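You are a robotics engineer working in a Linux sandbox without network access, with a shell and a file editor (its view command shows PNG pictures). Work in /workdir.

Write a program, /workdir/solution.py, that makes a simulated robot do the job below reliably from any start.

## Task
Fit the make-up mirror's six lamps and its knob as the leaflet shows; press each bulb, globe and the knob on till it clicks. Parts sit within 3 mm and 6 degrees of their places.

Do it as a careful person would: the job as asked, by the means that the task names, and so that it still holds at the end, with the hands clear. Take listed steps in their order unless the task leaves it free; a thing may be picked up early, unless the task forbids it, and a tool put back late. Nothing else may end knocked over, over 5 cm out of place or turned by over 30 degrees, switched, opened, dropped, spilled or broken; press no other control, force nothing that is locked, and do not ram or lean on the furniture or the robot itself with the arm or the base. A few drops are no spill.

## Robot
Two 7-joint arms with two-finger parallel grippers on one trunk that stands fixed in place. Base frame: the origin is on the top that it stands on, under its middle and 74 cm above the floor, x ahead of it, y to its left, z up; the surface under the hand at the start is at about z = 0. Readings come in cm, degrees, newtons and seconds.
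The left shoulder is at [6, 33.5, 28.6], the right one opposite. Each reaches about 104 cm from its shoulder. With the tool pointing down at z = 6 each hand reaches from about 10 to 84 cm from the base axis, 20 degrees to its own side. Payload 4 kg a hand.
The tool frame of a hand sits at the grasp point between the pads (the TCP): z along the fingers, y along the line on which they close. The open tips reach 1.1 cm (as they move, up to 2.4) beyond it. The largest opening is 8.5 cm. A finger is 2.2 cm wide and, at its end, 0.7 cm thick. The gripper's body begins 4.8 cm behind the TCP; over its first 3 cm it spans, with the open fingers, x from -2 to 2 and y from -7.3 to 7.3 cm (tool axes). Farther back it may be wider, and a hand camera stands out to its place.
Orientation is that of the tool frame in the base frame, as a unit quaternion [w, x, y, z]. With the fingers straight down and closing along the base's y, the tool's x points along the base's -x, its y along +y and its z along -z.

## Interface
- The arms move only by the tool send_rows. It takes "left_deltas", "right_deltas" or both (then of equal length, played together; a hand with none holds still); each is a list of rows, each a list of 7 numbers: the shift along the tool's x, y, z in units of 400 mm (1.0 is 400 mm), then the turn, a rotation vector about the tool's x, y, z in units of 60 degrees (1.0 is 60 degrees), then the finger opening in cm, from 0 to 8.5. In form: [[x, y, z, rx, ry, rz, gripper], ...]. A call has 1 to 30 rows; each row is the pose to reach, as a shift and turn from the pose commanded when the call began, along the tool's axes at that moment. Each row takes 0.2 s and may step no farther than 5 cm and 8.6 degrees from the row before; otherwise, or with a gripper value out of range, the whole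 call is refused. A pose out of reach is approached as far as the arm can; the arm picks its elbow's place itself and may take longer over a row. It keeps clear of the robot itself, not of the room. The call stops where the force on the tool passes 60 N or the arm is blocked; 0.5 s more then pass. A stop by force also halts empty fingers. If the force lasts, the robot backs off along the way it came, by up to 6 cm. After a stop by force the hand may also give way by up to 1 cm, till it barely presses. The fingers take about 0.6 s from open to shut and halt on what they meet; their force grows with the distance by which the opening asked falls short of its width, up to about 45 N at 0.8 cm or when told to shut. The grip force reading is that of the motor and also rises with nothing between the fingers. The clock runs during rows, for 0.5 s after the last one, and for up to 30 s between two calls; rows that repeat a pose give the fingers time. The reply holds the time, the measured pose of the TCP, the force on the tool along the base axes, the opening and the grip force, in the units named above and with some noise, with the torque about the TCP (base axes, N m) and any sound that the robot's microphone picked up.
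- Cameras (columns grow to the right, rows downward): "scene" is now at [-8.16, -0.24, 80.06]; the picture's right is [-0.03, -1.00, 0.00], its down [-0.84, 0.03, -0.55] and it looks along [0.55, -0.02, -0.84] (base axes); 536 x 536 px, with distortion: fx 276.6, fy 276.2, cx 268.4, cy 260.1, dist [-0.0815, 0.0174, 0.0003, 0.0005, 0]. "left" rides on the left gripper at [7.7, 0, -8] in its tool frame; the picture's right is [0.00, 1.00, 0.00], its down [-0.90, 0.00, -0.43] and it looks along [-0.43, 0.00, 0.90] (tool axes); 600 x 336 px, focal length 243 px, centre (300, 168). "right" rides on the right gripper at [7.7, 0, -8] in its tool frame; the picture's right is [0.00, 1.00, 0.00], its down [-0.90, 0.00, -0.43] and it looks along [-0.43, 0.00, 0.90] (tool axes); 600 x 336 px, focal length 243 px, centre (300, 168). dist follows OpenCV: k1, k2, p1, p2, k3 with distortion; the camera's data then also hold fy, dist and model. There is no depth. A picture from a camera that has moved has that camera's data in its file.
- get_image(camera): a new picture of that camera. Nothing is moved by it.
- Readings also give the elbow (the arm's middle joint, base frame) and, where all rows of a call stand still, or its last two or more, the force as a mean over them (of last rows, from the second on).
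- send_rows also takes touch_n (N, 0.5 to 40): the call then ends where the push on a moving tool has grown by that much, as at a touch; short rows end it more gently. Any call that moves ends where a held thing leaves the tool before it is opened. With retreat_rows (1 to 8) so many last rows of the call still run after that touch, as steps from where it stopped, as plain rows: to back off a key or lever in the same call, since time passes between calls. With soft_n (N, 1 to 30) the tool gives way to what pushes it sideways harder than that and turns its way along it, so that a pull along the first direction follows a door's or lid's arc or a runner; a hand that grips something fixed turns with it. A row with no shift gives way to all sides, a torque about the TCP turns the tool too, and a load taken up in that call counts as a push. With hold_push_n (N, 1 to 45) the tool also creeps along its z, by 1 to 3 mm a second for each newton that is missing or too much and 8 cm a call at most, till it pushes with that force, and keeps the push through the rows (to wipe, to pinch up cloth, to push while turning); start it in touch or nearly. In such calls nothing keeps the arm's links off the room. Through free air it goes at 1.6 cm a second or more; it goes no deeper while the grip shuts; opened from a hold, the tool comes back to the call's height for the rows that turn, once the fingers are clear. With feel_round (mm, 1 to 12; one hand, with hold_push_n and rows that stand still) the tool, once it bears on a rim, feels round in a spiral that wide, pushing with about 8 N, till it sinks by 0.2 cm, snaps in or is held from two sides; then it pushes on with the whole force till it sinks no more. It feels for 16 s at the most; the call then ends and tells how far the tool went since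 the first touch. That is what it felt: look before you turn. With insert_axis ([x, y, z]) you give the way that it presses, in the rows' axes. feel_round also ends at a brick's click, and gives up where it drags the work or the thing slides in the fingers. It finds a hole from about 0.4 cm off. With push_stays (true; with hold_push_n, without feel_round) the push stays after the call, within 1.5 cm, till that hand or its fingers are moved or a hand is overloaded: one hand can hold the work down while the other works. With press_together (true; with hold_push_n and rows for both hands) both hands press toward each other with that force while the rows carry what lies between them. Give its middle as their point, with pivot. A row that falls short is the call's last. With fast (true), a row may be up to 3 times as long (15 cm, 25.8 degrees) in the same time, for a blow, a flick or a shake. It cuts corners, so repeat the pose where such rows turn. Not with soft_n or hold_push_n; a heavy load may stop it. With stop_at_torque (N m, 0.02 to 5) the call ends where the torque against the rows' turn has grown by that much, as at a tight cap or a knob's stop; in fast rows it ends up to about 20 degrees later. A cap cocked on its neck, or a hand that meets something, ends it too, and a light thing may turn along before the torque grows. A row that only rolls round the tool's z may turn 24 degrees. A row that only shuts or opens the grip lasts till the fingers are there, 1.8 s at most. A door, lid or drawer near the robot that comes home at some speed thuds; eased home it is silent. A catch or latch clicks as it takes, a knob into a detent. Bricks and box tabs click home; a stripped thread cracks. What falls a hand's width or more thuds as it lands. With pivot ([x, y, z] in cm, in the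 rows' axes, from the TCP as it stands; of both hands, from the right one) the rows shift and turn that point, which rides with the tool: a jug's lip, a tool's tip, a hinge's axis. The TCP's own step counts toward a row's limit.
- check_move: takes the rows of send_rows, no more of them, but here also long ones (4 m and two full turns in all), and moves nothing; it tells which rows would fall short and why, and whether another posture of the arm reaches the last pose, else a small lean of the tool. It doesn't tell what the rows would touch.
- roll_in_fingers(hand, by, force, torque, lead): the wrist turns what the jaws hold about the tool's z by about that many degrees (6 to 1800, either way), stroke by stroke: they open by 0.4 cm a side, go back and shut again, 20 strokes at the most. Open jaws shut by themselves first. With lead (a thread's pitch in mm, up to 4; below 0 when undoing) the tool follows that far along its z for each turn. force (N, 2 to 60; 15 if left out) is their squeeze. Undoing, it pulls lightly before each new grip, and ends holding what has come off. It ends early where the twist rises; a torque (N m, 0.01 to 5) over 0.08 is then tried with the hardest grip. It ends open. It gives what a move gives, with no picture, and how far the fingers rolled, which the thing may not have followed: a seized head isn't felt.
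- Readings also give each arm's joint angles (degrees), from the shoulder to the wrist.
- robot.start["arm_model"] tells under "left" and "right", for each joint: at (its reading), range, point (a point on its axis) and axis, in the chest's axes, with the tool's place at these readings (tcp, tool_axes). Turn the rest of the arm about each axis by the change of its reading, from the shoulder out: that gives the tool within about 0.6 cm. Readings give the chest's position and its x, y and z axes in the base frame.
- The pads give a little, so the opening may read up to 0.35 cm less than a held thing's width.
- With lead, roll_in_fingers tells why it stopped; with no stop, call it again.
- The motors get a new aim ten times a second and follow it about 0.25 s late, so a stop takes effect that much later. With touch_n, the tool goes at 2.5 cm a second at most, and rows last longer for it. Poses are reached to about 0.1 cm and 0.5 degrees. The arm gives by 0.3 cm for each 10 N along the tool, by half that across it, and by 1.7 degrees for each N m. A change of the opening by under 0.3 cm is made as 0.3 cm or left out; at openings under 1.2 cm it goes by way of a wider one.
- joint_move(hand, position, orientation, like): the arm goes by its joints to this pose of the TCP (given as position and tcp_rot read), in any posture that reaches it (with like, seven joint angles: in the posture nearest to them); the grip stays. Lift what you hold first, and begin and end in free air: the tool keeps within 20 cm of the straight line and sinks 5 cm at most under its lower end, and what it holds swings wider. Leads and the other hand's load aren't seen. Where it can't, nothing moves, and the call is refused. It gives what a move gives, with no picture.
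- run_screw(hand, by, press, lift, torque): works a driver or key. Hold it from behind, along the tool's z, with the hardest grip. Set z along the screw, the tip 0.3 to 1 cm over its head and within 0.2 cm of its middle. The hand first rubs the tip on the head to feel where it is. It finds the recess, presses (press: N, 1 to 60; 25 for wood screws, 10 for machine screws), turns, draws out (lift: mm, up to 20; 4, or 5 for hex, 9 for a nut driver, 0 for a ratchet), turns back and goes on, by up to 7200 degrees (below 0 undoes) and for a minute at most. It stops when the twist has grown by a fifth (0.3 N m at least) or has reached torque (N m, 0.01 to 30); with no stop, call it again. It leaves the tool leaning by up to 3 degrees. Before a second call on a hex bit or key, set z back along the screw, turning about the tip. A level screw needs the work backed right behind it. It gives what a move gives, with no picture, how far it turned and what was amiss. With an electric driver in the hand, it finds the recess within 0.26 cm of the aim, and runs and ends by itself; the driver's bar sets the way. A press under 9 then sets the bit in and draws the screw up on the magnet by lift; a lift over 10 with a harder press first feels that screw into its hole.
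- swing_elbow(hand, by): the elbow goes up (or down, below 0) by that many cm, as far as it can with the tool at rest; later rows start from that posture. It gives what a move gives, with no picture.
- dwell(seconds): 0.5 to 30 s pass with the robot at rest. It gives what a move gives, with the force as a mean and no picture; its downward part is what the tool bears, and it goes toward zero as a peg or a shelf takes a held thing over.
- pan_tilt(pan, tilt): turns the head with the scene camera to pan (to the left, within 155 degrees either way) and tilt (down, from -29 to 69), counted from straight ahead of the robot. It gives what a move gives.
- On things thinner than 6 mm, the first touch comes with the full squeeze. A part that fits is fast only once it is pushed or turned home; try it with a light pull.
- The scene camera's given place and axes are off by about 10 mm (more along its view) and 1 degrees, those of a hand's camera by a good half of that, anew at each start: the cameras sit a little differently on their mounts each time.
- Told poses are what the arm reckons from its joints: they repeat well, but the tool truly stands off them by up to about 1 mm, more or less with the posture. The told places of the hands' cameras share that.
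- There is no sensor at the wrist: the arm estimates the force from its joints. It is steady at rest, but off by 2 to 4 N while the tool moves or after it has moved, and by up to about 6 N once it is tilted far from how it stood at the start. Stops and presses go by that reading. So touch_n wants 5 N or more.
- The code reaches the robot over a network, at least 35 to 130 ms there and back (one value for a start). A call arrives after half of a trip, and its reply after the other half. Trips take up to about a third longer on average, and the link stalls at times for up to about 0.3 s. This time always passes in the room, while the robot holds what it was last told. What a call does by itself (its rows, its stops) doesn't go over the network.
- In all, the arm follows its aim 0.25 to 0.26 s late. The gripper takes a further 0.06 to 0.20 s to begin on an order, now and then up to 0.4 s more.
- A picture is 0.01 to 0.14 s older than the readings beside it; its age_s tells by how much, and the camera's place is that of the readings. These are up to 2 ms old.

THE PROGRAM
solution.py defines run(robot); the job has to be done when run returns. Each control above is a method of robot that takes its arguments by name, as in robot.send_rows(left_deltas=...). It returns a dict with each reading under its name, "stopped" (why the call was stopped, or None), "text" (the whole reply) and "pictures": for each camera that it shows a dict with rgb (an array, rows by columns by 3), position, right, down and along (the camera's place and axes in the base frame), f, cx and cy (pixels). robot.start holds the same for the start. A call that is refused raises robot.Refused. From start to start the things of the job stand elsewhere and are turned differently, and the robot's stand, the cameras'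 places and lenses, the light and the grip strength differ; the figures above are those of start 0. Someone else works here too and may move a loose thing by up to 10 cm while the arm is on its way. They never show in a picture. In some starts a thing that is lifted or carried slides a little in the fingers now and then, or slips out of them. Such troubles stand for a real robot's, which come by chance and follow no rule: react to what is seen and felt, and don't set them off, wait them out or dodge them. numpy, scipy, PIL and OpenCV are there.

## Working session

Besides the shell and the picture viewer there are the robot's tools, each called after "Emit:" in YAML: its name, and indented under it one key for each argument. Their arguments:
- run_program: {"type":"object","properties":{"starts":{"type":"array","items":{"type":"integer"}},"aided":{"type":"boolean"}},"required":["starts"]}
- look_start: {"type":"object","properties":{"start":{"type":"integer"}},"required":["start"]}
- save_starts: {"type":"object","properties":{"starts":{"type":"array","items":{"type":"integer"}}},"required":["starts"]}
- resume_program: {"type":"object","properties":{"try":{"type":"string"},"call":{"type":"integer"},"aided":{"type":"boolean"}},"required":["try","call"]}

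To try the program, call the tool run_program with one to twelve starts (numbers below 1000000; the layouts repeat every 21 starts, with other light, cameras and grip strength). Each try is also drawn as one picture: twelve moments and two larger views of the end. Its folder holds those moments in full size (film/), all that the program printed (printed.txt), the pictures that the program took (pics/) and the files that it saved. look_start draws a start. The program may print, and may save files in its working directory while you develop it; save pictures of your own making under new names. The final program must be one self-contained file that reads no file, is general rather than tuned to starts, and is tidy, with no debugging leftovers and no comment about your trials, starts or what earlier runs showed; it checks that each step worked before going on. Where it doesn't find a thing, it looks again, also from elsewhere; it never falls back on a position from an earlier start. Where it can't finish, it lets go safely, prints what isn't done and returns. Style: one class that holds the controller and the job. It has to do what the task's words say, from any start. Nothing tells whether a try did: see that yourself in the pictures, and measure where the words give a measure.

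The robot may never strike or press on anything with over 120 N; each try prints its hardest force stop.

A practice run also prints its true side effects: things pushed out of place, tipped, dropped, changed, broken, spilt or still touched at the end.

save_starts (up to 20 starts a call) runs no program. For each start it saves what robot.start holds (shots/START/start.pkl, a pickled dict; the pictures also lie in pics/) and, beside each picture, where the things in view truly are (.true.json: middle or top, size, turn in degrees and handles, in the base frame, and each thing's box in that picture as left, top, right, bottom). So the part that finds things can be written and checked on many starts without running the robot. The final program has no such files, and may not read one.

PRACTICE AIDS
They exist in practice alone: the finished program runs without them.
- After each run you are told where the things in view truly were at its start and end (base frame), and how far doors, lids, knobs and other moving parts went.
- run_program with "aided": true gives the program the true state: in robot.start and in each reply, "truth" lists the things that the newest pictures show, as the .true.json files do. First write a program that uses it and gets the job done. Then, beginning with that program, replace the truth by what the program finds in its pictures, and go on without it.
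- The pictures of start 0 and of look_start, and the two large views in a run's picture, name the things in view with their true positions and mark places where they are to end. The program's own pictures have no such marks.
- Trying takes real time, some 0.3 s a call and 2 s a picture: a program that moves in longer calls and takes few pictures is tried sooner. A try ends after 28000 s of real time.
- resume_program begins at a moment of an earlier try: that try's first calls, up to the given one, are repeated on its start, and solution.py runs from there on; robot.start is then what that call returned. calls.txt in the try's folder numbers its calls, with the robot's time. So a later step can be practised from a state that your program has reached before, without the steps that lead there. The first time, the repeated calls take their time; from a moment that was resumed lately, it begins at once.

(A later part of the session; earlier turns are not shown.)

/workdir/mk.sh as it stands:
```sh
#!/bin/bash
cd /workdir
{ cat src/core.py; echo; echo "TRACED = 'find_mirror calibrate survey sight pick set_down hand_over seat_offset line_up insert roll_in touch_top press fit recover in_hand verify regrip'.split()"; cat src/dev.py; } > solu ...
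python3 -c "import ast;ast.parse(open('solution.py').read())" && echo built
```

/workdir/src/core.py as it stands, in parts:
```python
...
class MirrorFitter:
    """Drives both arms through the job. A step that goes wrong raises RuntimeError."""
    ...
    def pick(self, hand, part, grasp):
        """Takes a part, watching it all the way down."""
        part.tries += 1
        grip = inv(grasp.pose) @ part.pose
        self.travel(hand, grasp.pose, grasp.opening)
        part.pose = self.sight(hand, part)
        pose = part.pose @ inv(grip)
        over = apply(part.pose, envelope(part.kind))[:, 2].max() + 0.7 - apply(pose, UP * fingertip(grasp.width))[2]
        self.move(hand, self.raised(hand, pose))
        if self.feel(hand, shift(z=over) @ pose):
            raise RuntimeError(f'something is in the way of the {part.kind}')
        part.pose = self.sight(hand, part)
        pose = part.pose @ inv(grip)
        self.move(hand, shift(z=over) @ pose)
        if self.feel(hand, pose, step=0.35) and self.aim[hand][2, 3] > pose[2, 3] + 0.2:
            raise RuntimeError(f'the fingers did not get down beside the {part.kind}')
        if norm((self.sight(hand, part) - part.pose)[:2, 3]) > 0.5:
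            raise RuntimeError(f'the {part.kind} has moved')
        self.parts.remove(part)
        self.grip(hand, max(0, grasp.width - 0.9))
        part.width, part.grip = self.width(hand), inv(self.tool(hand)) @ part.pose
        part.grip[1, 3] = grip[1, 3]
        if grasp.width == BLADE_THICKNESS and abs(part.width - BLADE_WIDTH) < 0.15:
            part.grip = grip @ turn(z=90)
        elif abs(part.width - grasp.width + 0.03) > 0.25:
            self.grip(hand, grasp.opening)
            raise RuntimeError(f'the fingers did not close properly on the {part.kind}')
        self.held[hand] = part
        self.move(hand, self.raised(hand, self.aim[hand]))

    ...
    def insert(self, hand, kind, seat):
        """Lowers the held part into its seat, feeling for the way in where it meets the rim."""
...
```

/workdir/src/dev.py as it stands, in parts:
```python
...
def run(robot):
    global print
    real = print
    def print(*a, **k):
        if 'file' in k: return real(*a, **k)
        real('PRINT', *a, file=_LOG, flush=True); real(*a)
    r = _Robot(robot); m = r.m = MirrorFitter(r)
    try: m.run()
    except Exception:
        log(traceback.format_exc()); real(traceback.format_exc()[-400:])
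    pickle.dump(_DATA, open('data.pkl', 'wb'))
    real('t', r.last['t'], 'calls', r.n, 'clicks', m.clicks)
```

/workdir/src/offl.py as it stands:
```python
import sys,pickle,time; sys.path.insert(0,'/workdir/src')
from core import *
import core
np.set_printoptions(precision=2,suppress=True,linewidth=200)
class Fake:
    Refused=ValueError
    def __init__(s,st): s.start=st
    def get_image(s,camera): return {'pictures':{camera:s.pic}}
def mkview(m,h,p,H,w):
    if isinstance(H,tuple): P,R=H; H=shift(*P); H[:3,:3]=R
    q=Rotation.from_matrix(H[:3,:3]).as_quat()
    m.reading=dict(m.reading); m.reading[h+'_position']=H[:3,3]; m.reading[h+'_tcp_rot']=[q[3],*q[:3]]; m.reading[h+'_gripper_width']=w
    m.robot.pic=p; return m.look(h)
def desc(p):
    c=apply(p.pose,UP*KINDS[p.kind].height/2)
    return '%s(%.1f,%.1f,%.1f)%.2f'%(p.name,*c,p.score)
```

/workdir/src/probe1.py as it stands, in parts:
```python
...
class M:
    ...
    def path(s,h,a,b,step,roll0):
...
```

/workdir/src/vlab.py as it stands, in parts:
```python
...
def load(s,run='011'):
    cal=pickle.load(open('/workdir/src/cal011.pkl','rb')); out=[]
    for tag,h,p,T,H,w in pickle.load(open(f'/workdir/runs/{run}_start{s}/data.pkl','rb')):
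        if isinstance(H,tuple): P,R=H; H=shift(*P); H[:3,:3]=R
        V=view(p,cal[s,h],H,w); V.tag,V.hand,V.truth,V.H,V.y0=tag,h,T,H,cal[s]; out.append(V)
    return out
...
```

```bash
cd /workdir && cut -c1-260 runs/014_start2/log.txt | sed -n 1,130p
```

```text
  #1 3.4  l [43.93 48.05 23.99] n14 err [-0.07  0.05 -0.01] [-0.2 -0.2  0.2] F [-1 -2  1] w 8.53 j [ -6  64 110]  
  #2 7.5  r [ 43.98 -47.93  24.05] n14 err [-0.02  0.07  0.05] [0.1 0.1 0.3] F [1 0 0] w 8.53 j [-17  64 106]  
> find_mirror right
  #3 11.9  r [44.08 -0.13 27.97] n15 err [ 0.08 -0.13 -0.03] [-0.1 -0.1  0.2] F [0 0 0] w 8.53 j [ 29  66 -36]  
  #4 pic 1 right
> calibrate right
  #5 14.5  r [ 47.88 -13.43  21.91] n6 err [ 0.02  0.08 -0.09] [0.1 0.1 0. ] F [ 3 -1  0] w 8.53 j [ 29  66 -12]  
  #6 pic 2 right
  #7 18.0  r [ 47.83 -13.48  14.02] n14 err [-0.03  0.03  0.02] [ 0.   0.  -0.3] F [2 1 0] w 8.53 j [ 48  58 -86]  
  #8 pic 3 right
  #9 21.4  r [ 43.9  -19.48  11.96] n14 err [ 0.04  0.02 -0.04] [-0.1  0.   0. ] F [1 1 0] w 8.53 j [24 44 -4]  
  #10 pic 4 right
  #11 25.7  r [ 47.88 -22.55  12.  ] n14 err [ 0.03 -0.04  0.  ] [-0.1  0.2 -0.4] F [ 0  1 -1] w 8.53 j [-1 46 75]  
  #12 pic 5 right
  #13 27.7  r [ 47.8  -19.55  24.04] n6 err [-0.06 -0.04  0.04] [-0.  -0.2  0. ] F [ 2 -1  1] w 8.53 j [-2 66 71]  
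  #14 pic 6 right
   mount [ 0.15  0.76 -0.99] [-0.58  0.06  0.1 ] mirror [46.99 -6.02] 0.01
> survey right
  #15 30.4  r [ 43.01 -32.96  23.98] n6 err [ 0.01  0.06 -0.02] [ 0.1 -0.3  0.2] F [ 2  1 -1] w 8.53 j [  0  63 104]  
  #16 pic 7 right
  #17 32.0  r [ 42.96 -44.15  23.98] n5 err [-0.04 -0.13 -0.02] [ 0.3  0.1 -0.2] F [1 1 0] w 8.53 j [  7  68 121]  
  #18 pic 8 right
  #19 33.7  r [ 42.98 -55.07  24.03] n5 err [-0.02 -0.05  0.03] [ 0.3  0.1 -0.1] F [2 1 0] w 8.53 j [ 10  74 134]  
  #20 pic 9 right
  #21 36.5  r [ 38.96 -26.01  23.91] n10 err [-0.03  0.01 -0.09] [-0.1  0.2 -0.1] F [2 0 0] w 8.53 j [-4 60 92]  
  #22 pic 10 right
   parts 9 bulb(51.5,-31.3,2.5)1.00 bulb(44.0,-31.3,2.5)0.99 collar(51.5,-37.5,1.0)0.97 collar(44.0,-37.5,1.0)0.96 globe(43.9,-44.9,3.2)0.96 globe(51.4,-44.9,3.2)0.95 globe(36.4,-44.9,3.2)0.93 bulb(36.5,-31.3,2.5)0.93 collar(36.5,-37.4,1.0)0.68 
   trays [ 47.01 -38.46   0.  ] leaflet [ 27.59 -19.     0.  ]
  #23 39.8  r [ 43.98 -48.06  24.01] n8 err [-0.02 -0.06  0.01] [ 0.1 -0.2  0.2] F [3 2 0] w 8.53 j [  8  64 115]  
> calibrate left
  #24 43.2  l [46.94  1.93 21.92] n14 err [-0.05 -0.05 -0.08] [ 0.5  0.1 -0.2] F [-1 -1  0] w 8.53 j [ 36  72 -21]  
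  #25 pic 11 left
  #26 46.9  l [46.96  2.01 13.92] n14 err [-0.03  0.03 -0.08] [-0.2 -0.   0.1] F [ 0 -1  0] w 8.53 j [ 55  67 -95]  
  #27 pic 12 left
  #28 50.4  l [43.    8.01 12.04] n14 err [0.01 0.03 0.04] [-0.   0.1 -0. ] F [ 0 -1  0] w 8.53 j [ 33  50 -12]  
  #29 pic 13 left
  #30 53.8  l [46.99 11.02 11.95] n14 err [ 0.    0.04 -0.05] [ 0.2 -0.1 -0.3] F [-1  0 -2] w 8.53 j [ 8 49 67]  
  #31 pic 14 left
  #32 55.7  l [46.97  7.97 24.  ] n6 err [-0.02 -0.01  0.  ] [ 0.2 -0.1 -0.1] F [-2 -1 -2] w 8.53 j [ 9 69 62]  
  #33 pic 15 left
   mount [ 0.26  0.2  -0.63] [-0.14  0.3  -0.51] mirror [47.04 -6.02] 0.15
> survey left
  #34 57.8  l [42.95 21.04 23.94] n6 err [-0.02  0.07 -0.06] [-0.1  0.   0.1] F [ 0 -2 -1] w 8.53 j [ 9 61 88]  
  #35 pic 16 left
  #36 59.6  l [42.91 31.99 23.94] n5 err [-0.04  0.02 -0.06] [-0.2 -0.1  0.1] F [ 0 -1 -1] w 8.53 j [ 13  64 106]  
  #37 pic 17 left
  #38 61.3  l [42.86 43.01 23.94] n5 err [-0.06  0.04 -0.06] [-0.3 -0.1  0.1] F [-1 -1  0] w 8.53 j [ 20  68 124]  
  #39 pic 18 left
  #40 64.0  l [38.98 13.94 23.92] n10 err [-0.01 -0.02 -0.08] [ 0.  -0.1  0.1] F [-1  0  1] w 8.53 j [ 3 57 74]  
  #41 pic 19 left
   parts 19 bulb(51.5,-31.3,2.5)1.00 bulb(44.0,-31.3,2.5)0.99 collar(51.5,-37.5,1.0)0.97 collar(44.0,-37.5,1.0)0.96 globe(43.9,-44.9,3.2)0.96 globe(51.4,-44.9,3.2)0.95 globe(36.4,-44.9,3.2)0.93 bulb(36.5,-31.3,2.5)0.93 collar(36.5,-37.4,1.0)0.68 knob(58.9,29.6
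   trays [ 47.01 -38.46   0.  ] [47.04 26.48  0.  ] leaflet [ 27.59 -19.     0.  ] [26.33 13.14  0.  ]
  #42 69.0  l [43.98 47.94 23.96] n11 err [-0.02 -0.06 -0.04] [-0.1  0.1  0.2] F [-1 -1  0] w 8.53 j [ 20  64 119]  
> pick right collar(51.5,-37.5,1.0)0.97 grasp([ 51.48 -37.47   2.89] open 5.8 tilt 0)
  #43 72.5  r [ 51.4  -37.6    9.25] n7 err [-0.08 -0.13  0.06] [ 0.1 -0.1 -0. ] F [1 1 0] w 5.85 j [  1  43 112]  
>> sight right collar(51.5,-37.5,1.0)0.97
  #44 pic 20 right
   = moved [ 0.04 -0.04] turned 0.0 TRUE-est [-0.02  0.02  0.  ] tilt 0 yaw 90.0
  #45 74.1  r [ 51.53 -37.51   9.12] n1 err [ 0.01  0.01 -0.07] [-0.1 -0.1 -0. ] F [1 0 1] w 5.81 j [  1  43 111]  
  #46 76.7  r [ 51.54 -37.52   4.32] n10 err [ 0.02 -0.   -0.05] [ 0.  0. -0.] F [1 1 1] w 5.81 j [  2  36 112] {'touch_n': 7} 
>> sight right collar(51.5,-37.5,1.0)0.97
  #47 pic 21 right
   = moved [-0.01 -0.04] turned 0.0 TRUE-est [-0.01  0.06  0.  ] tilt 0 yaw 90.0
  #48 77.6  r [ 51.55 -37.52   4.34] n1 err [ 0.04  0.04 -0.03] [-0.1 -0.1 -0. ] F [1 1 1] w 5.81 j [  2  36 112]  
  #49 79.1  r [ 51.51 -37.54   2.91] n5 err [0.   0.02 0.02] [ 0.  0. -0.] F [1 0 1] w 5.81 j [  2  34 112] {'touch_n': 7} 
>> sight right collar(51.5,-37.6,1.0)0.97
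  #50 pic 22 right
   = moved [0.   0.03] turned 0.0 TRUE-est [-0.01  0.03  0.  ] tilt 0 yaw 90.0
  #51 80.6  r [ 51.52 -37.55   2.9 ] n2 err [0.01 0.01 0.01] [-0.1 -0.1 -0. ] F [1 0 2] w 4.25 j [  2  34 112]  
  #52 81.7  r [ 51.48 -37.56   9.71] n2 err [-0.03  0.    0.01] [-0.1 -0.1  0.1] F [1 1 0] w 4.25 j [  1  44 112]  
> fit right collar 5
>> insert right collar 5
>>> line_up right collar 5
  #53 83.7  r [ 57.88 -22.69   9.58] n7 err [ 0.05  0.03 -0.12] [-0.2 -0.1 -0.2] F [0 0 1] w 4.25 j [ -2  52 107]  
>>>> seat_offset right collar 5
  #54 pic 23 right HELD collar tool x [-0.5   0.87 -0.01] TRUE-est [0.01 0.1  0.02] tilt 0 yaw 105.0
   = seat_offset [-0.05 -0.04  0.  ]
   = line_up [ 56.02 -19.73   5.6 ]
  #55 84.5  r [ 56.04 -19.78   9.74] n1 err [ 0.02 -0.05  0.04] [-0.2  0.1 -0.1] F [2 0 0] w 4.25 j [ -2  51 104]  
  #56 85.9  r [ 55.97 -19.72   8.07] n4 err [-0.05  0.01 -0.03] [-0.2  0.1 -0. ] F [1 0 1] w 4.25 j [ -2  49 104] {'touch_n': 7} 
  #57 90.2  r [ 56.05 -19.72   5.6 ] n19 err [0.03 0.01 0.25] [-0.  0. -0.] F [0 1 5] w 4.25 j [ -2  45 103] {'touch_n': 6} 
  #58 91.4  r [ 56.01 -19.72   5.38] n2 err [-0.01  0.01  0.03] [-0.  0. -0.] F [ 2  0 -1] w 5.58 j [ -2  45 103]  
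>> touch_top right collar [ 56.06 -19.73   3.2 ] 3.10
  #59 92.6  r [ 56.01 -19.73   8.28] n3 err [-0.05 -0.   -0.01] [-0.1 -0.1 -0. ] F [ 2  0 -1] w 5.58 j [ -1  49 104]  
  #60 93.9  r [ 56.01 -19.74   8.27] n2 err [-0.03 -0.01 -0.01] [-0.  -0.1 -0. ] F [ 2  0 -1] w 3.09 j [ -1  49 104]  
  #61 95.1  r [ 56.03 -19.72   7.02] n3 err [-0.03  0.01 -0.07] [-0.1  0.1 -0. ] F [1 0 2] w 3.09 j [ -1  47 104] {'touch_n': 6} 
  #62 97.2  r [ 56.1  -19.69   6.49] n9 err [0.04 0.04 0.7 ] [-0.1  0.1 -0. ] F [1 0 2] w 3.09 j [ -2  47 104] {'touch_n': 5} stopped in row 8 (right hand): TOUCH
   = touch_top 0.00
  #63 98.0  r [ 56.05 -19.79   9.57] n1 err [-0.01 -0.06 -0.02] [-0.1  0.1 -0. ] F [2 0 0] w 3.09 j [ -2  51 104]  
> pick right collar(44.0,-37.5,1.0)0.96 grasp([ 43.98 -37.48   2.89] open 5.8 tilt 0)
  #64 100.5  r [ 43.92 -37.49   9.15] n8 err [-0.06 -0.01 -0.04] [ 0.3 -0.1 -0.1] F [2 1 0] w 5.75 j [  1  36 113]  
>> sight right collar(44.0,-37.5,1.0)0.96
  #65 pic 24 right
   = moved [-0.01 -0.1 ] turned 0.0 TRUE-est [0.03 0.08 0.  ] tilt 0 yaw 90.0
  #66 101.3  r [ 44.04 -37.63   9.19] n1 err [ 0.07 -0.05 -0.  ] [ 0.1  0.1 -0. ] F [3 1 0] w 5.75 j [  1  36 113]  
  #67 103.9  r [ 43.92 -37.55   4.34] n10 err [-0.05  0.03 -0.03] [ 0.2  0.  -0. ] F [2 1 1] w 5.75 j [  1  27 113] {'touch_n': 7} 
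>> sight right collar(44.0,-37.6,1.0)0.96
  #68 pic 25 right
   = moved [0.06 0.03] turned 0.0 TRUE-est [-0.04  0.05  0.  ] tilt 0 yaw 90.0
  #69 104.8  r [ 44.03 -37.56   4.34] n1 err [-0.01 -0.01 -0.03] [ 0.1  0.1 -0. ] F [1 1 0] w 5.75 j [  1  27 113]  
  #70 106.3  r [ 44.07 -37.56   2.93] n5 err [ 0.03 -0.01  0.04] [ 0.1  0.1 -0. ] F [0 1 2] w 5.75 j [  0  25 113] {'touch_n': 7} 
>> sight right collar(44.0,-37.6,1.0)0.96
  #71 pic 26 right
   = moved [-0.01  0.  ] turned 0.0 TRUE-est [-0.02  0.05  0.  ] tilt 0 yaw 90.0
  #72 107.8  r [ 44.07 -37.56   2.93] n2 err [ 0.03 -0.01  0.04] [ 0.1  0.1 -0. ] F [0 1 2] w 4.25 j [  0  25 113]  
  #73 108.9  r [ 44.03 -37.55   9.79] n2 err [-0.01  0.    0.06] [ 0.1  0.1 -0. ] F [1 1 0] w 4.25 j [  2  37 114]  
> fit right collar 3
>> insert right collar 3
>>> line_up right collar 3
  #74 111.0  r [ 49.56 -22.08   9.76] n7 err [-0.01  0.12  0.03] [-0.1  0.  -0.1] F [1 0 0] w 4.25 j [ -7  44 116]  
>>>> seat_offset right collar 3
  #75 pic 27 right HELD collar tool x [-0.71  0.71  0.  ] TRUE-est [-0.05  0.07 -0.03] tilt 0 yaw 120.0
   = seat_offset [-0.06 -0.    0.  ]
   = line_up [ 47.03 -19.73   5.63]
  #76 111.9  r [ 46.97 -19.75   9.72] n1 err [-0.06 -0.02 -0.01] [-0.2  0.1 -0.1] F [ 2  0 -1] w 4.25 j [ -7  42 112]  
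  #77 113.6  r [ 47.   -19.71   8.08] n4 err [-0.03  0.02 -0.05] [-0.   0.1 -0.1] F [2 1 0] w 4.25 j [ -6  39 112] {'touch_n': 7} 
  #78 118.0  r [ 47.05 -19.73   5.62] n19 err [0.02 0.   0.24] [ 0.  -0.   0.4] F [ 1 -1  4] w 4.25 j [ -6  35 112] {'touch_n': 6} 
  #79 119.6  r [ 47.03 -19.73   5.62] n2 err [0.   0.   0.24] [ 0.  -0.   0.4] F [1 0 0] w 5.58 j [ -6  35 112]  
>> touch_top right collar [ 47.04 -19.72   3.19] 3.10
  #80 120.7  r [ 47.04 -19.72   8.26] n3 err [ 0.    0.   -0.03] [0.1 0.1 0.4] F [ 1  0 -2] w 5.58 j [ -7  39 112]  
  #81 121.9  r [ 47.04 -19.71   8.26] n2 err [ 0.    0.01 -0.02] [0.1 0.  0.3] F [ 1  0 -2] w 3.09 j [ -7  39 112]  
  #82 123.0  r [ 47.01 -19.7    7.1 ] n3 err [-0.03  0.02  0.01] [ 0.   0.1 -0.1] F [0 0 1] w 3.09 j [ -7  37 112] {'touch_n': 6} 
  #83 125.0  r [ 47.01 -19.72   6.49] n9 err [-0.03  0.    0.7 ] [ 0.   0.1 -0.1] F [1 0 2] w 3.09 j [ -7  36 111] {'touch_n': 5} stopped in row 7 (right hand): TOUCH
   = touch_top 0.00
  #84 125.8  r [ 47.07 -19.71   9.61] n1 err [0.03 0.01 0.02] [ 0.2 -0.2 -0.1] F [ 1  0 -1] w 3.09 j [ -8  41 112]  
> pick right collar(36.5,-37.4,1.0)0.68 grasp([ 36.49 -37.42   2.89] open 5.8 tilt 0)
  #85 130.2  r [ 36.44 -37.46   9.25] n16 err [-0.05 -0.04  0.06] [-0.2 -0.1  0. ] F [ 2  0 -1] w 5.75 j [21 30 55]  
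>> sight right collar(36.5,-37.4,1.0)0.68
  #86 pic 28 right
   = moved [-0.08 -0.18] turned 0.0 TRUE-est [0.09 0.11 0.  ] tilt 0 yaw 90.0
```

View /workdir/runs/014_start2/film.png

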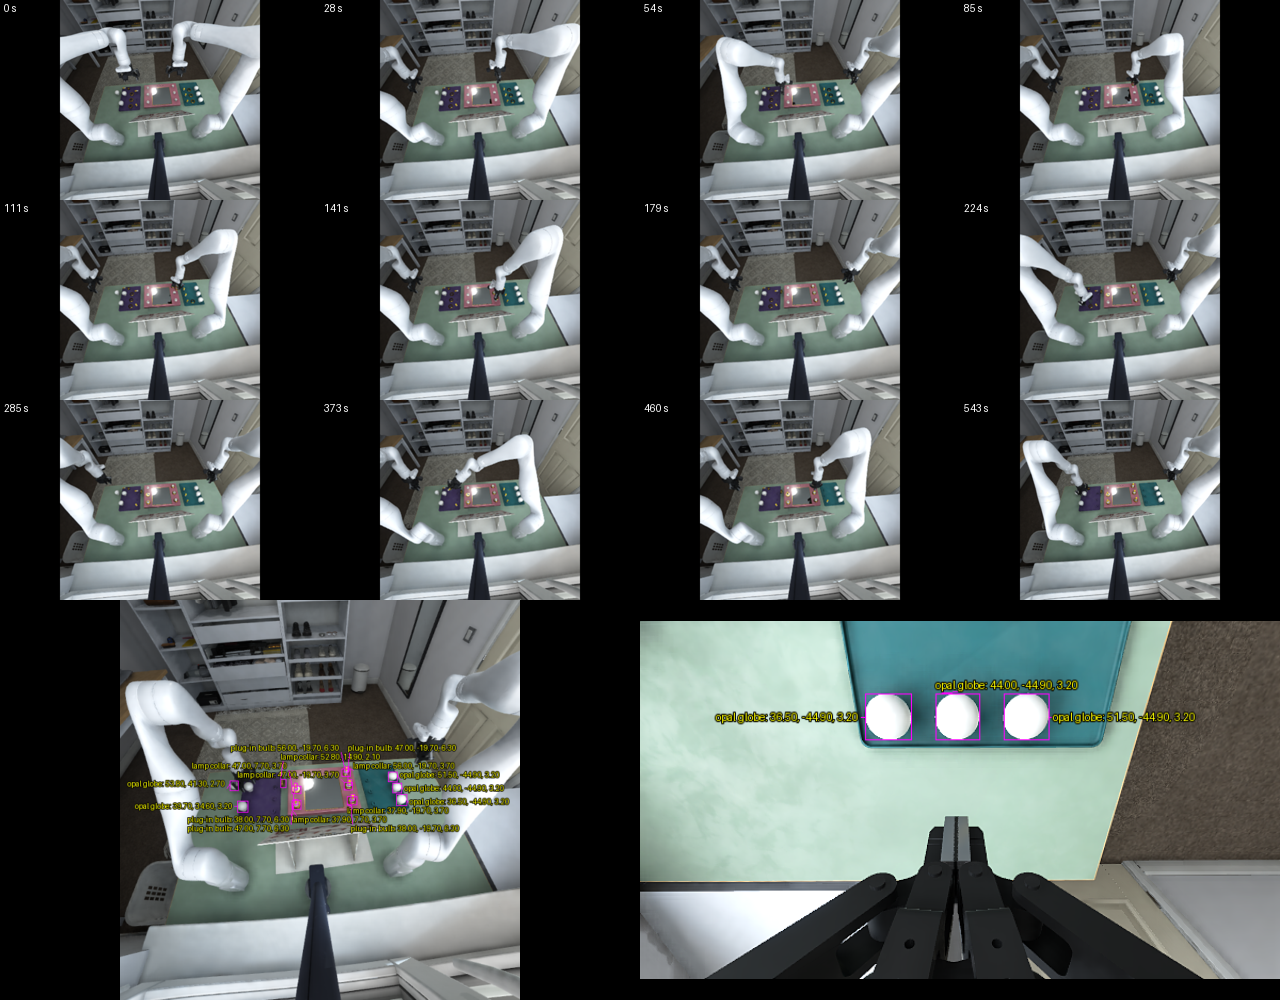

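```bash
cd /workdir && L=runs/014_start2/log.txt; grep -n 'slipped' $L | head -3; n=$(grep -n 'slipped' $L | head -1 | cut -d: -f1); sed -n "$((n-22)),$((n+8))p" $L | cut -c1-220; echo ......; grep -E 'HELD|snap|= touch_top|seat_offset \[|> (pick|press|roll|hand|set|fit)|!!' $L | cut -c1-170 | sed -n 14,200p
```

```text
184:!! line_up RuntimeError('the collar slipped out of the left hand')
185:!! insert RuntimeError('the collar slipped out of the left hand')
186:!! fit RuntimeError('the collar slipped out of the left hand')
  #106 156.5  r [ 44.   -48.04  23.98] n11 err [-0.   -0.04 -0.02] [-0.1  0.1 -0.2] F [ 2  1 -1] w 3.09 j [ 15  64 116]  
> pick left collar(51.5,25.5,1.0)0.95 grasp([51.55 25.49  2.89] open 5.8 tilt 0)
  #107 160.1  l [51.48 25.56  9.21] n9 err [-0.07  0.07  0.02] [-0.3 -0.   0. ] F [ 0  1 -1] w 5.85 j [ 10  44 103]  
>> sight left collar(51.5,25.5,1.0)0.95
  #108 pic 32 left
   = moved [-0.03  0.03] turned 0.0 TRUE-est [-0.02 -0.01  0.  ] tilt 0 yaw 90.0
  #109 161.7  l [51.44 25.46  9.2 ] n1 err [-0.08 -0.05  0.01] [-0.3 -0.   0. ] F [ 1  1 -2] w 5.85 j [ 10  44 103]  
  #110 164.3  l [51.51 25.47  4.31] n10 err [-0.01 -0.04 -0.06] [-0.2  0.   0. ] F [ 0 -2  0] w 5.85 j [  8  37 104] {'touch_n': 7} 
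>> sight left collar(51.5,25.5,1.0)0.95
  #111 pic 33 left
   = moved [0.03 0.05] turned 0.0 TRUE-est [-0.05 -0.07  0.  ] tilt 0 yaw 90.0
  #112 165.2  l [51.51 25.6   4.34] n1 err [-0.04  0.03 -0.03] [-0.3 -0.   0. ] F [-1 -2  1] w 5.85 j [  8  37 104]  
  #113 166.7  l [51.52 25.61  2.91] n5 err [-0.03  0.04  0.02] [-0.2  0.   0. ] F [ 0 -1  1] w 5.85 j [  8  35 104] {'touch_n': 7} 
>> sight left collar(51.5,25.6,1.0)0.95
  #114 pic 34 left
   = moved [-0.04 -0.05] turned 0.0 TRUE-est [-0.01 -0.02  0.  ] tilt 0 yaw 90.0
  #115 168.2  l [51.53 25.59  2.94] n2 err [-0.02  0.02  0.05] [ 0.2 -0.1  0. ] F [ 0  0 -1] w 4.25 j [  8  35 104]  
  #116 169.1  l [51.57 25.57  9.78] n2 err [0.02 0.   0.03] [ 0.4 -0.1  0. ] F [2 1 0] w 4.25 j [ 11  45 103]  
> fit left collar 4
>> insert left collar 4
>>> line_up left collar 4
  #117 171.0  l [57.75 10.73  9.71] n7 err [-0.   -0.02 -0.03] [ 0.4  0.4 -0. ] F [ 0 -1  1] w 3.37 j [  7  58 101]  stopped in row 7 (left hand): the held thing left the tool; the commanded pose is now the measured one
!! line_up RuntimeError('the collar slipped out of the left hand')
!! insert RuntimeError('the collar slipped out of the left hand')
!! fit RuntimeError('the collar slipped out of the left hand')
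PRINT trying again: the collar slipped out of the left hand
> recover
  #118 174.2  l [43.96 47.98 24.11] n13 err [-0.04 -0.02  0.11] [-0.3 -0.3  0.2] F [ 0 -2  0] w 3.37 j [ 21  64 119]  
> survey right
  #119 176.7  r [ 43.15 -33.    23.99] n6 err [ 0.04  0.03 -0.01] [ 0.1 -0.2 -0.2] F [ 1 -1 -1] w 3.09 j [  7  64 106]  
  #120 pic 35 right
......
   = seat_offset [-0.05 -0.    0.  ]
   = touch_top 0.01
> pick left collar(51.5,25.5,1.0)0.95 grasp([51.55 25.49  2.89] open 5.8 tilt 0)
> fit left collar 4
!! line_up RuntimeError('the collar slipped out of the left hand')
!! insert RuntimeError('the collar slipped out of the left hand')
!! fit RuntimeError('the collar slipped out of the left hand')
> pick left collar(44.0,25.5,1.0)0.96 grasp([44.05 25.46  2.89] open 5.8 tilt 0)
> fit left collar 2
  #143 pic 44 left HELD collar tool x [-0.86 -0.5  -0.  ] TRUE-est [0.04 0.01 0.02] tilt 0 yaw 75.0
   = seat_offset [-0.02 -0.    0.  ]
   = touch_top 0.01
> pick left collar(36.6,25.5,1.0)0.94 grasp([36.57 25.45  2.89] open 5.8 tilt 0)
> fit left collar 0
  #164 pic 48 left HELD collar tool x [-0.96 -0.26 -0.  ] TRUE-est [-0.12  0.03 -0.07] tilt 0 yaw 60.0
   = seat_offset [-0.03  0.02  0.  ]
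   = touch_top 0.03
> pick left lying bulb(55.2,20.5,1.3)0.87 grasp([55.37 18.23  3.53] open 1.8 tilt 0)
> hand_over left
> fit right bulb 2
  #256 pic 80 right HELD bulb tool x [1.   0.   0.01] TRUE-est [-0.06  0.01 -0.18] tilt 1 yaw 90.0
   = seat_offset [-0.04 -0.03  0.  ]
   = touch_top 0.15
>> press right 47
  #269 393.4  r [47.09  7.66 10.57] n2 err [0.44 0.35 2.09] [ 0.6 -0.6 -0. ] F [ 0 -2 31] w 0.0 j [ 12  59 -37]  heard: snap
> pick right bulb(51.5,-31.3,2.5)0.98 grasp([ 51.51 -31.26   4.87] open 3.0 tilt 0)
> fit right bulb 5
  #283 pic 84 right HELD bulb tool x [1.   0.   0.01] TRUE-est [ 0.07 -0.02 -0.03] tilt 0 yaw -90.0
   = seat_offset [-0.11 -0.03  0.  ]
   = touch_top 0.14
>> press right 47
  #294 427.1  r [ 56.   -19.75  10.57] n2 err [0.3  0.07 1.2 ] [ 0.  -0.7 -0.3] F [ 1  0 22] w 0.0 j [12 51 -7]  heard: snap
> pick right bulb(44.0,-31.3,2.5)0.97 grasp([ 44.01 -31.26   4.87] open 3.0 tilt 0)
> fit right bulb 3
  #308 pic 88 right HELD bulb tool x [ 1.   -0.   -0.01] TRUE-est [0.05 0.02 0.  ] tilt 0 yaw -90.0
   = seat_offset [-0.08 -0.    0.  ]
   = touch_top 0.12
>> press right 47
  #320 460.7  r [ 46.99 -19.73  10.56] n2 err [0.45 0.13 1.66] [ 0.5 -0.9  0.1] F [ 0 -1 34] w 0.0 j [12 42 -8]  heard: snap
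> pick right bulb(36.5,-31.3,2.5)0.93 grasp([ 36.5  -31.28   4.87] open 3.0 tilt 0)
> fit right bulb 1
  #334 pic 92 right HELD bulb tool x [ 1. -0.  0.] TRUE-est [ 0.08 -0.02 -0.03] tilt 0 yaw -90.0
   = seat_offset [-0.1  -0.01  0.  ]
   = touch_top 0.14
>> press right 47
  #345 494.2  r [ 37.99 -19.69  10.57] n2 err [0.32 0.14 1.2 ] [ 0.2 -0.3  0.1] F [ 0  1 28] w 0.0 j [ 15  35 -11]  heard: snap
> pick left bulb(36.6,19.3,2.5)0.96 grasp([36.56 19.26  4.87] open 3.0 tilt 0)
> fit left bulb 0
  #360 pic 96 left HELD bulb tool x [ 1.    0.01 -0.  ] TRUE-est [-0.02 -0.02  0.04] tilt 0 yaw -90.0
   = seat_offset [0.02 0.02 0.  ]
   = touch_top 0.14
>> press left 47
  #371 531.7  l [38.04  7.61 10.58] n2 err [ 0.29 -0.27  1.21] [-0.2 -0.5 -0.2] F [ 0  1 24] w 0.0 j [ -7  40 -44]  heard: snap
> pick left globe(51.5,32.9,3.2)0.96 grasp([51.52 32.95  4.69] open 6.2 tilt 0)
!! pick ValueError('The truth value of an array with more than one element is ambiguous. Use a.any() or a.all()')
```

```bash
cd /workdir && cat > src/rv.py <<'EOF'
import sys,glob,os; sys.path.insert(0,'/workdir/src'); sys.path.insert(0,'/workdir')
from offl import *
from PIL import Image, ImageDraw
class Run:
    def __init__(s,d):
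        if not os.path.isdir(d): d=glob.glob('/workdir/runs/%s*'%d)[0]
        s.d=d; s.start=int(d.split('start')[-1])
        s.files=[f for f in sorted(glob.glob(d+'/pics/*.png'),key=lambda f:int(os.path.basename(f).split('_')[0])) if not os.path.basename(f).startswith('000')]
        s.D={e['k']:e for e in pickle.load(open(d+'/data.pkl','rb'))} if os.path.exists(d+'/data.pkl') else {}
    def rgb(s,k): return np.array(Image.open(s.files[k-1]).convert('RGB'))
    def fitter(s): return MirrorFitter(Fake(pickle.load(open(f'/workdir/shots/{s.start%21}/start.pkl','rb'))))
    def view(s,k,m=None,held=False):
        e=s.D[k]; m=m or s.fitter(); m.mount[e['hand']]=e['mount']; m.mirror=e['mirror']
        m.held[e['hand']]=Record(kind=e['held'][0],grip=e['held'][1]) if held and e['held'] else None
        return mkview(m,e['hand'],dict(e['pic'],rgb=s.rgb(k)),e['tool'],e['width'])
def sheet(ims,out,cols=3,scale=1,labels=None):
    ims=[Image.fromarray(i) if isinstance(i,np.ndarray) else i for i in ims]
    ims=[i.resize((int(i.width*scale),int(i.height*scale)),Image.LANCZOS) for i in ims]
    w,h=max(i.width for i in ims),max(i.height for i in ims); S=Image.new('RGB',(w*cols,h*-(-len(ims)//cols)))
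    for n,i in enumerate(ims):
        if labels: ImageDraw.Draw(i).text((3,3),str(labels[n]),fill=(255,0,0))
        S.paste(i,(n%cols*w,n//cols*h))
    S.save(out)
if __name__=='__main__':
    r=Run(sys.argv[1]); ks=list(map(int,sys.argv[2:])); sheet([r.rgb(k) for k in ks],'/workdir/v/s.png',min(len(ks),2 if len(ks)<=4 else 3),1,ks)
EOF
python3 - <<'EOF'
s=open('/workdir/src/core.py').read()
s=s.replace("        self.parts.remove(part)\n","        self.parts = [other for other in self.parts if other is not part]\n")
open('/workdir/src/core.py','w').write(s)
s=open('/workdir/src/dev.py').read()
s=s.replace("real('t', r.last['t'],","real('t', m.reading['t'],")
open('/workdir/src/dev.py','w').write(s)
EOF
./mk.sh; python3 src/rv.py 014_start2 38 39 23 44 80 84
```

```text
built
```

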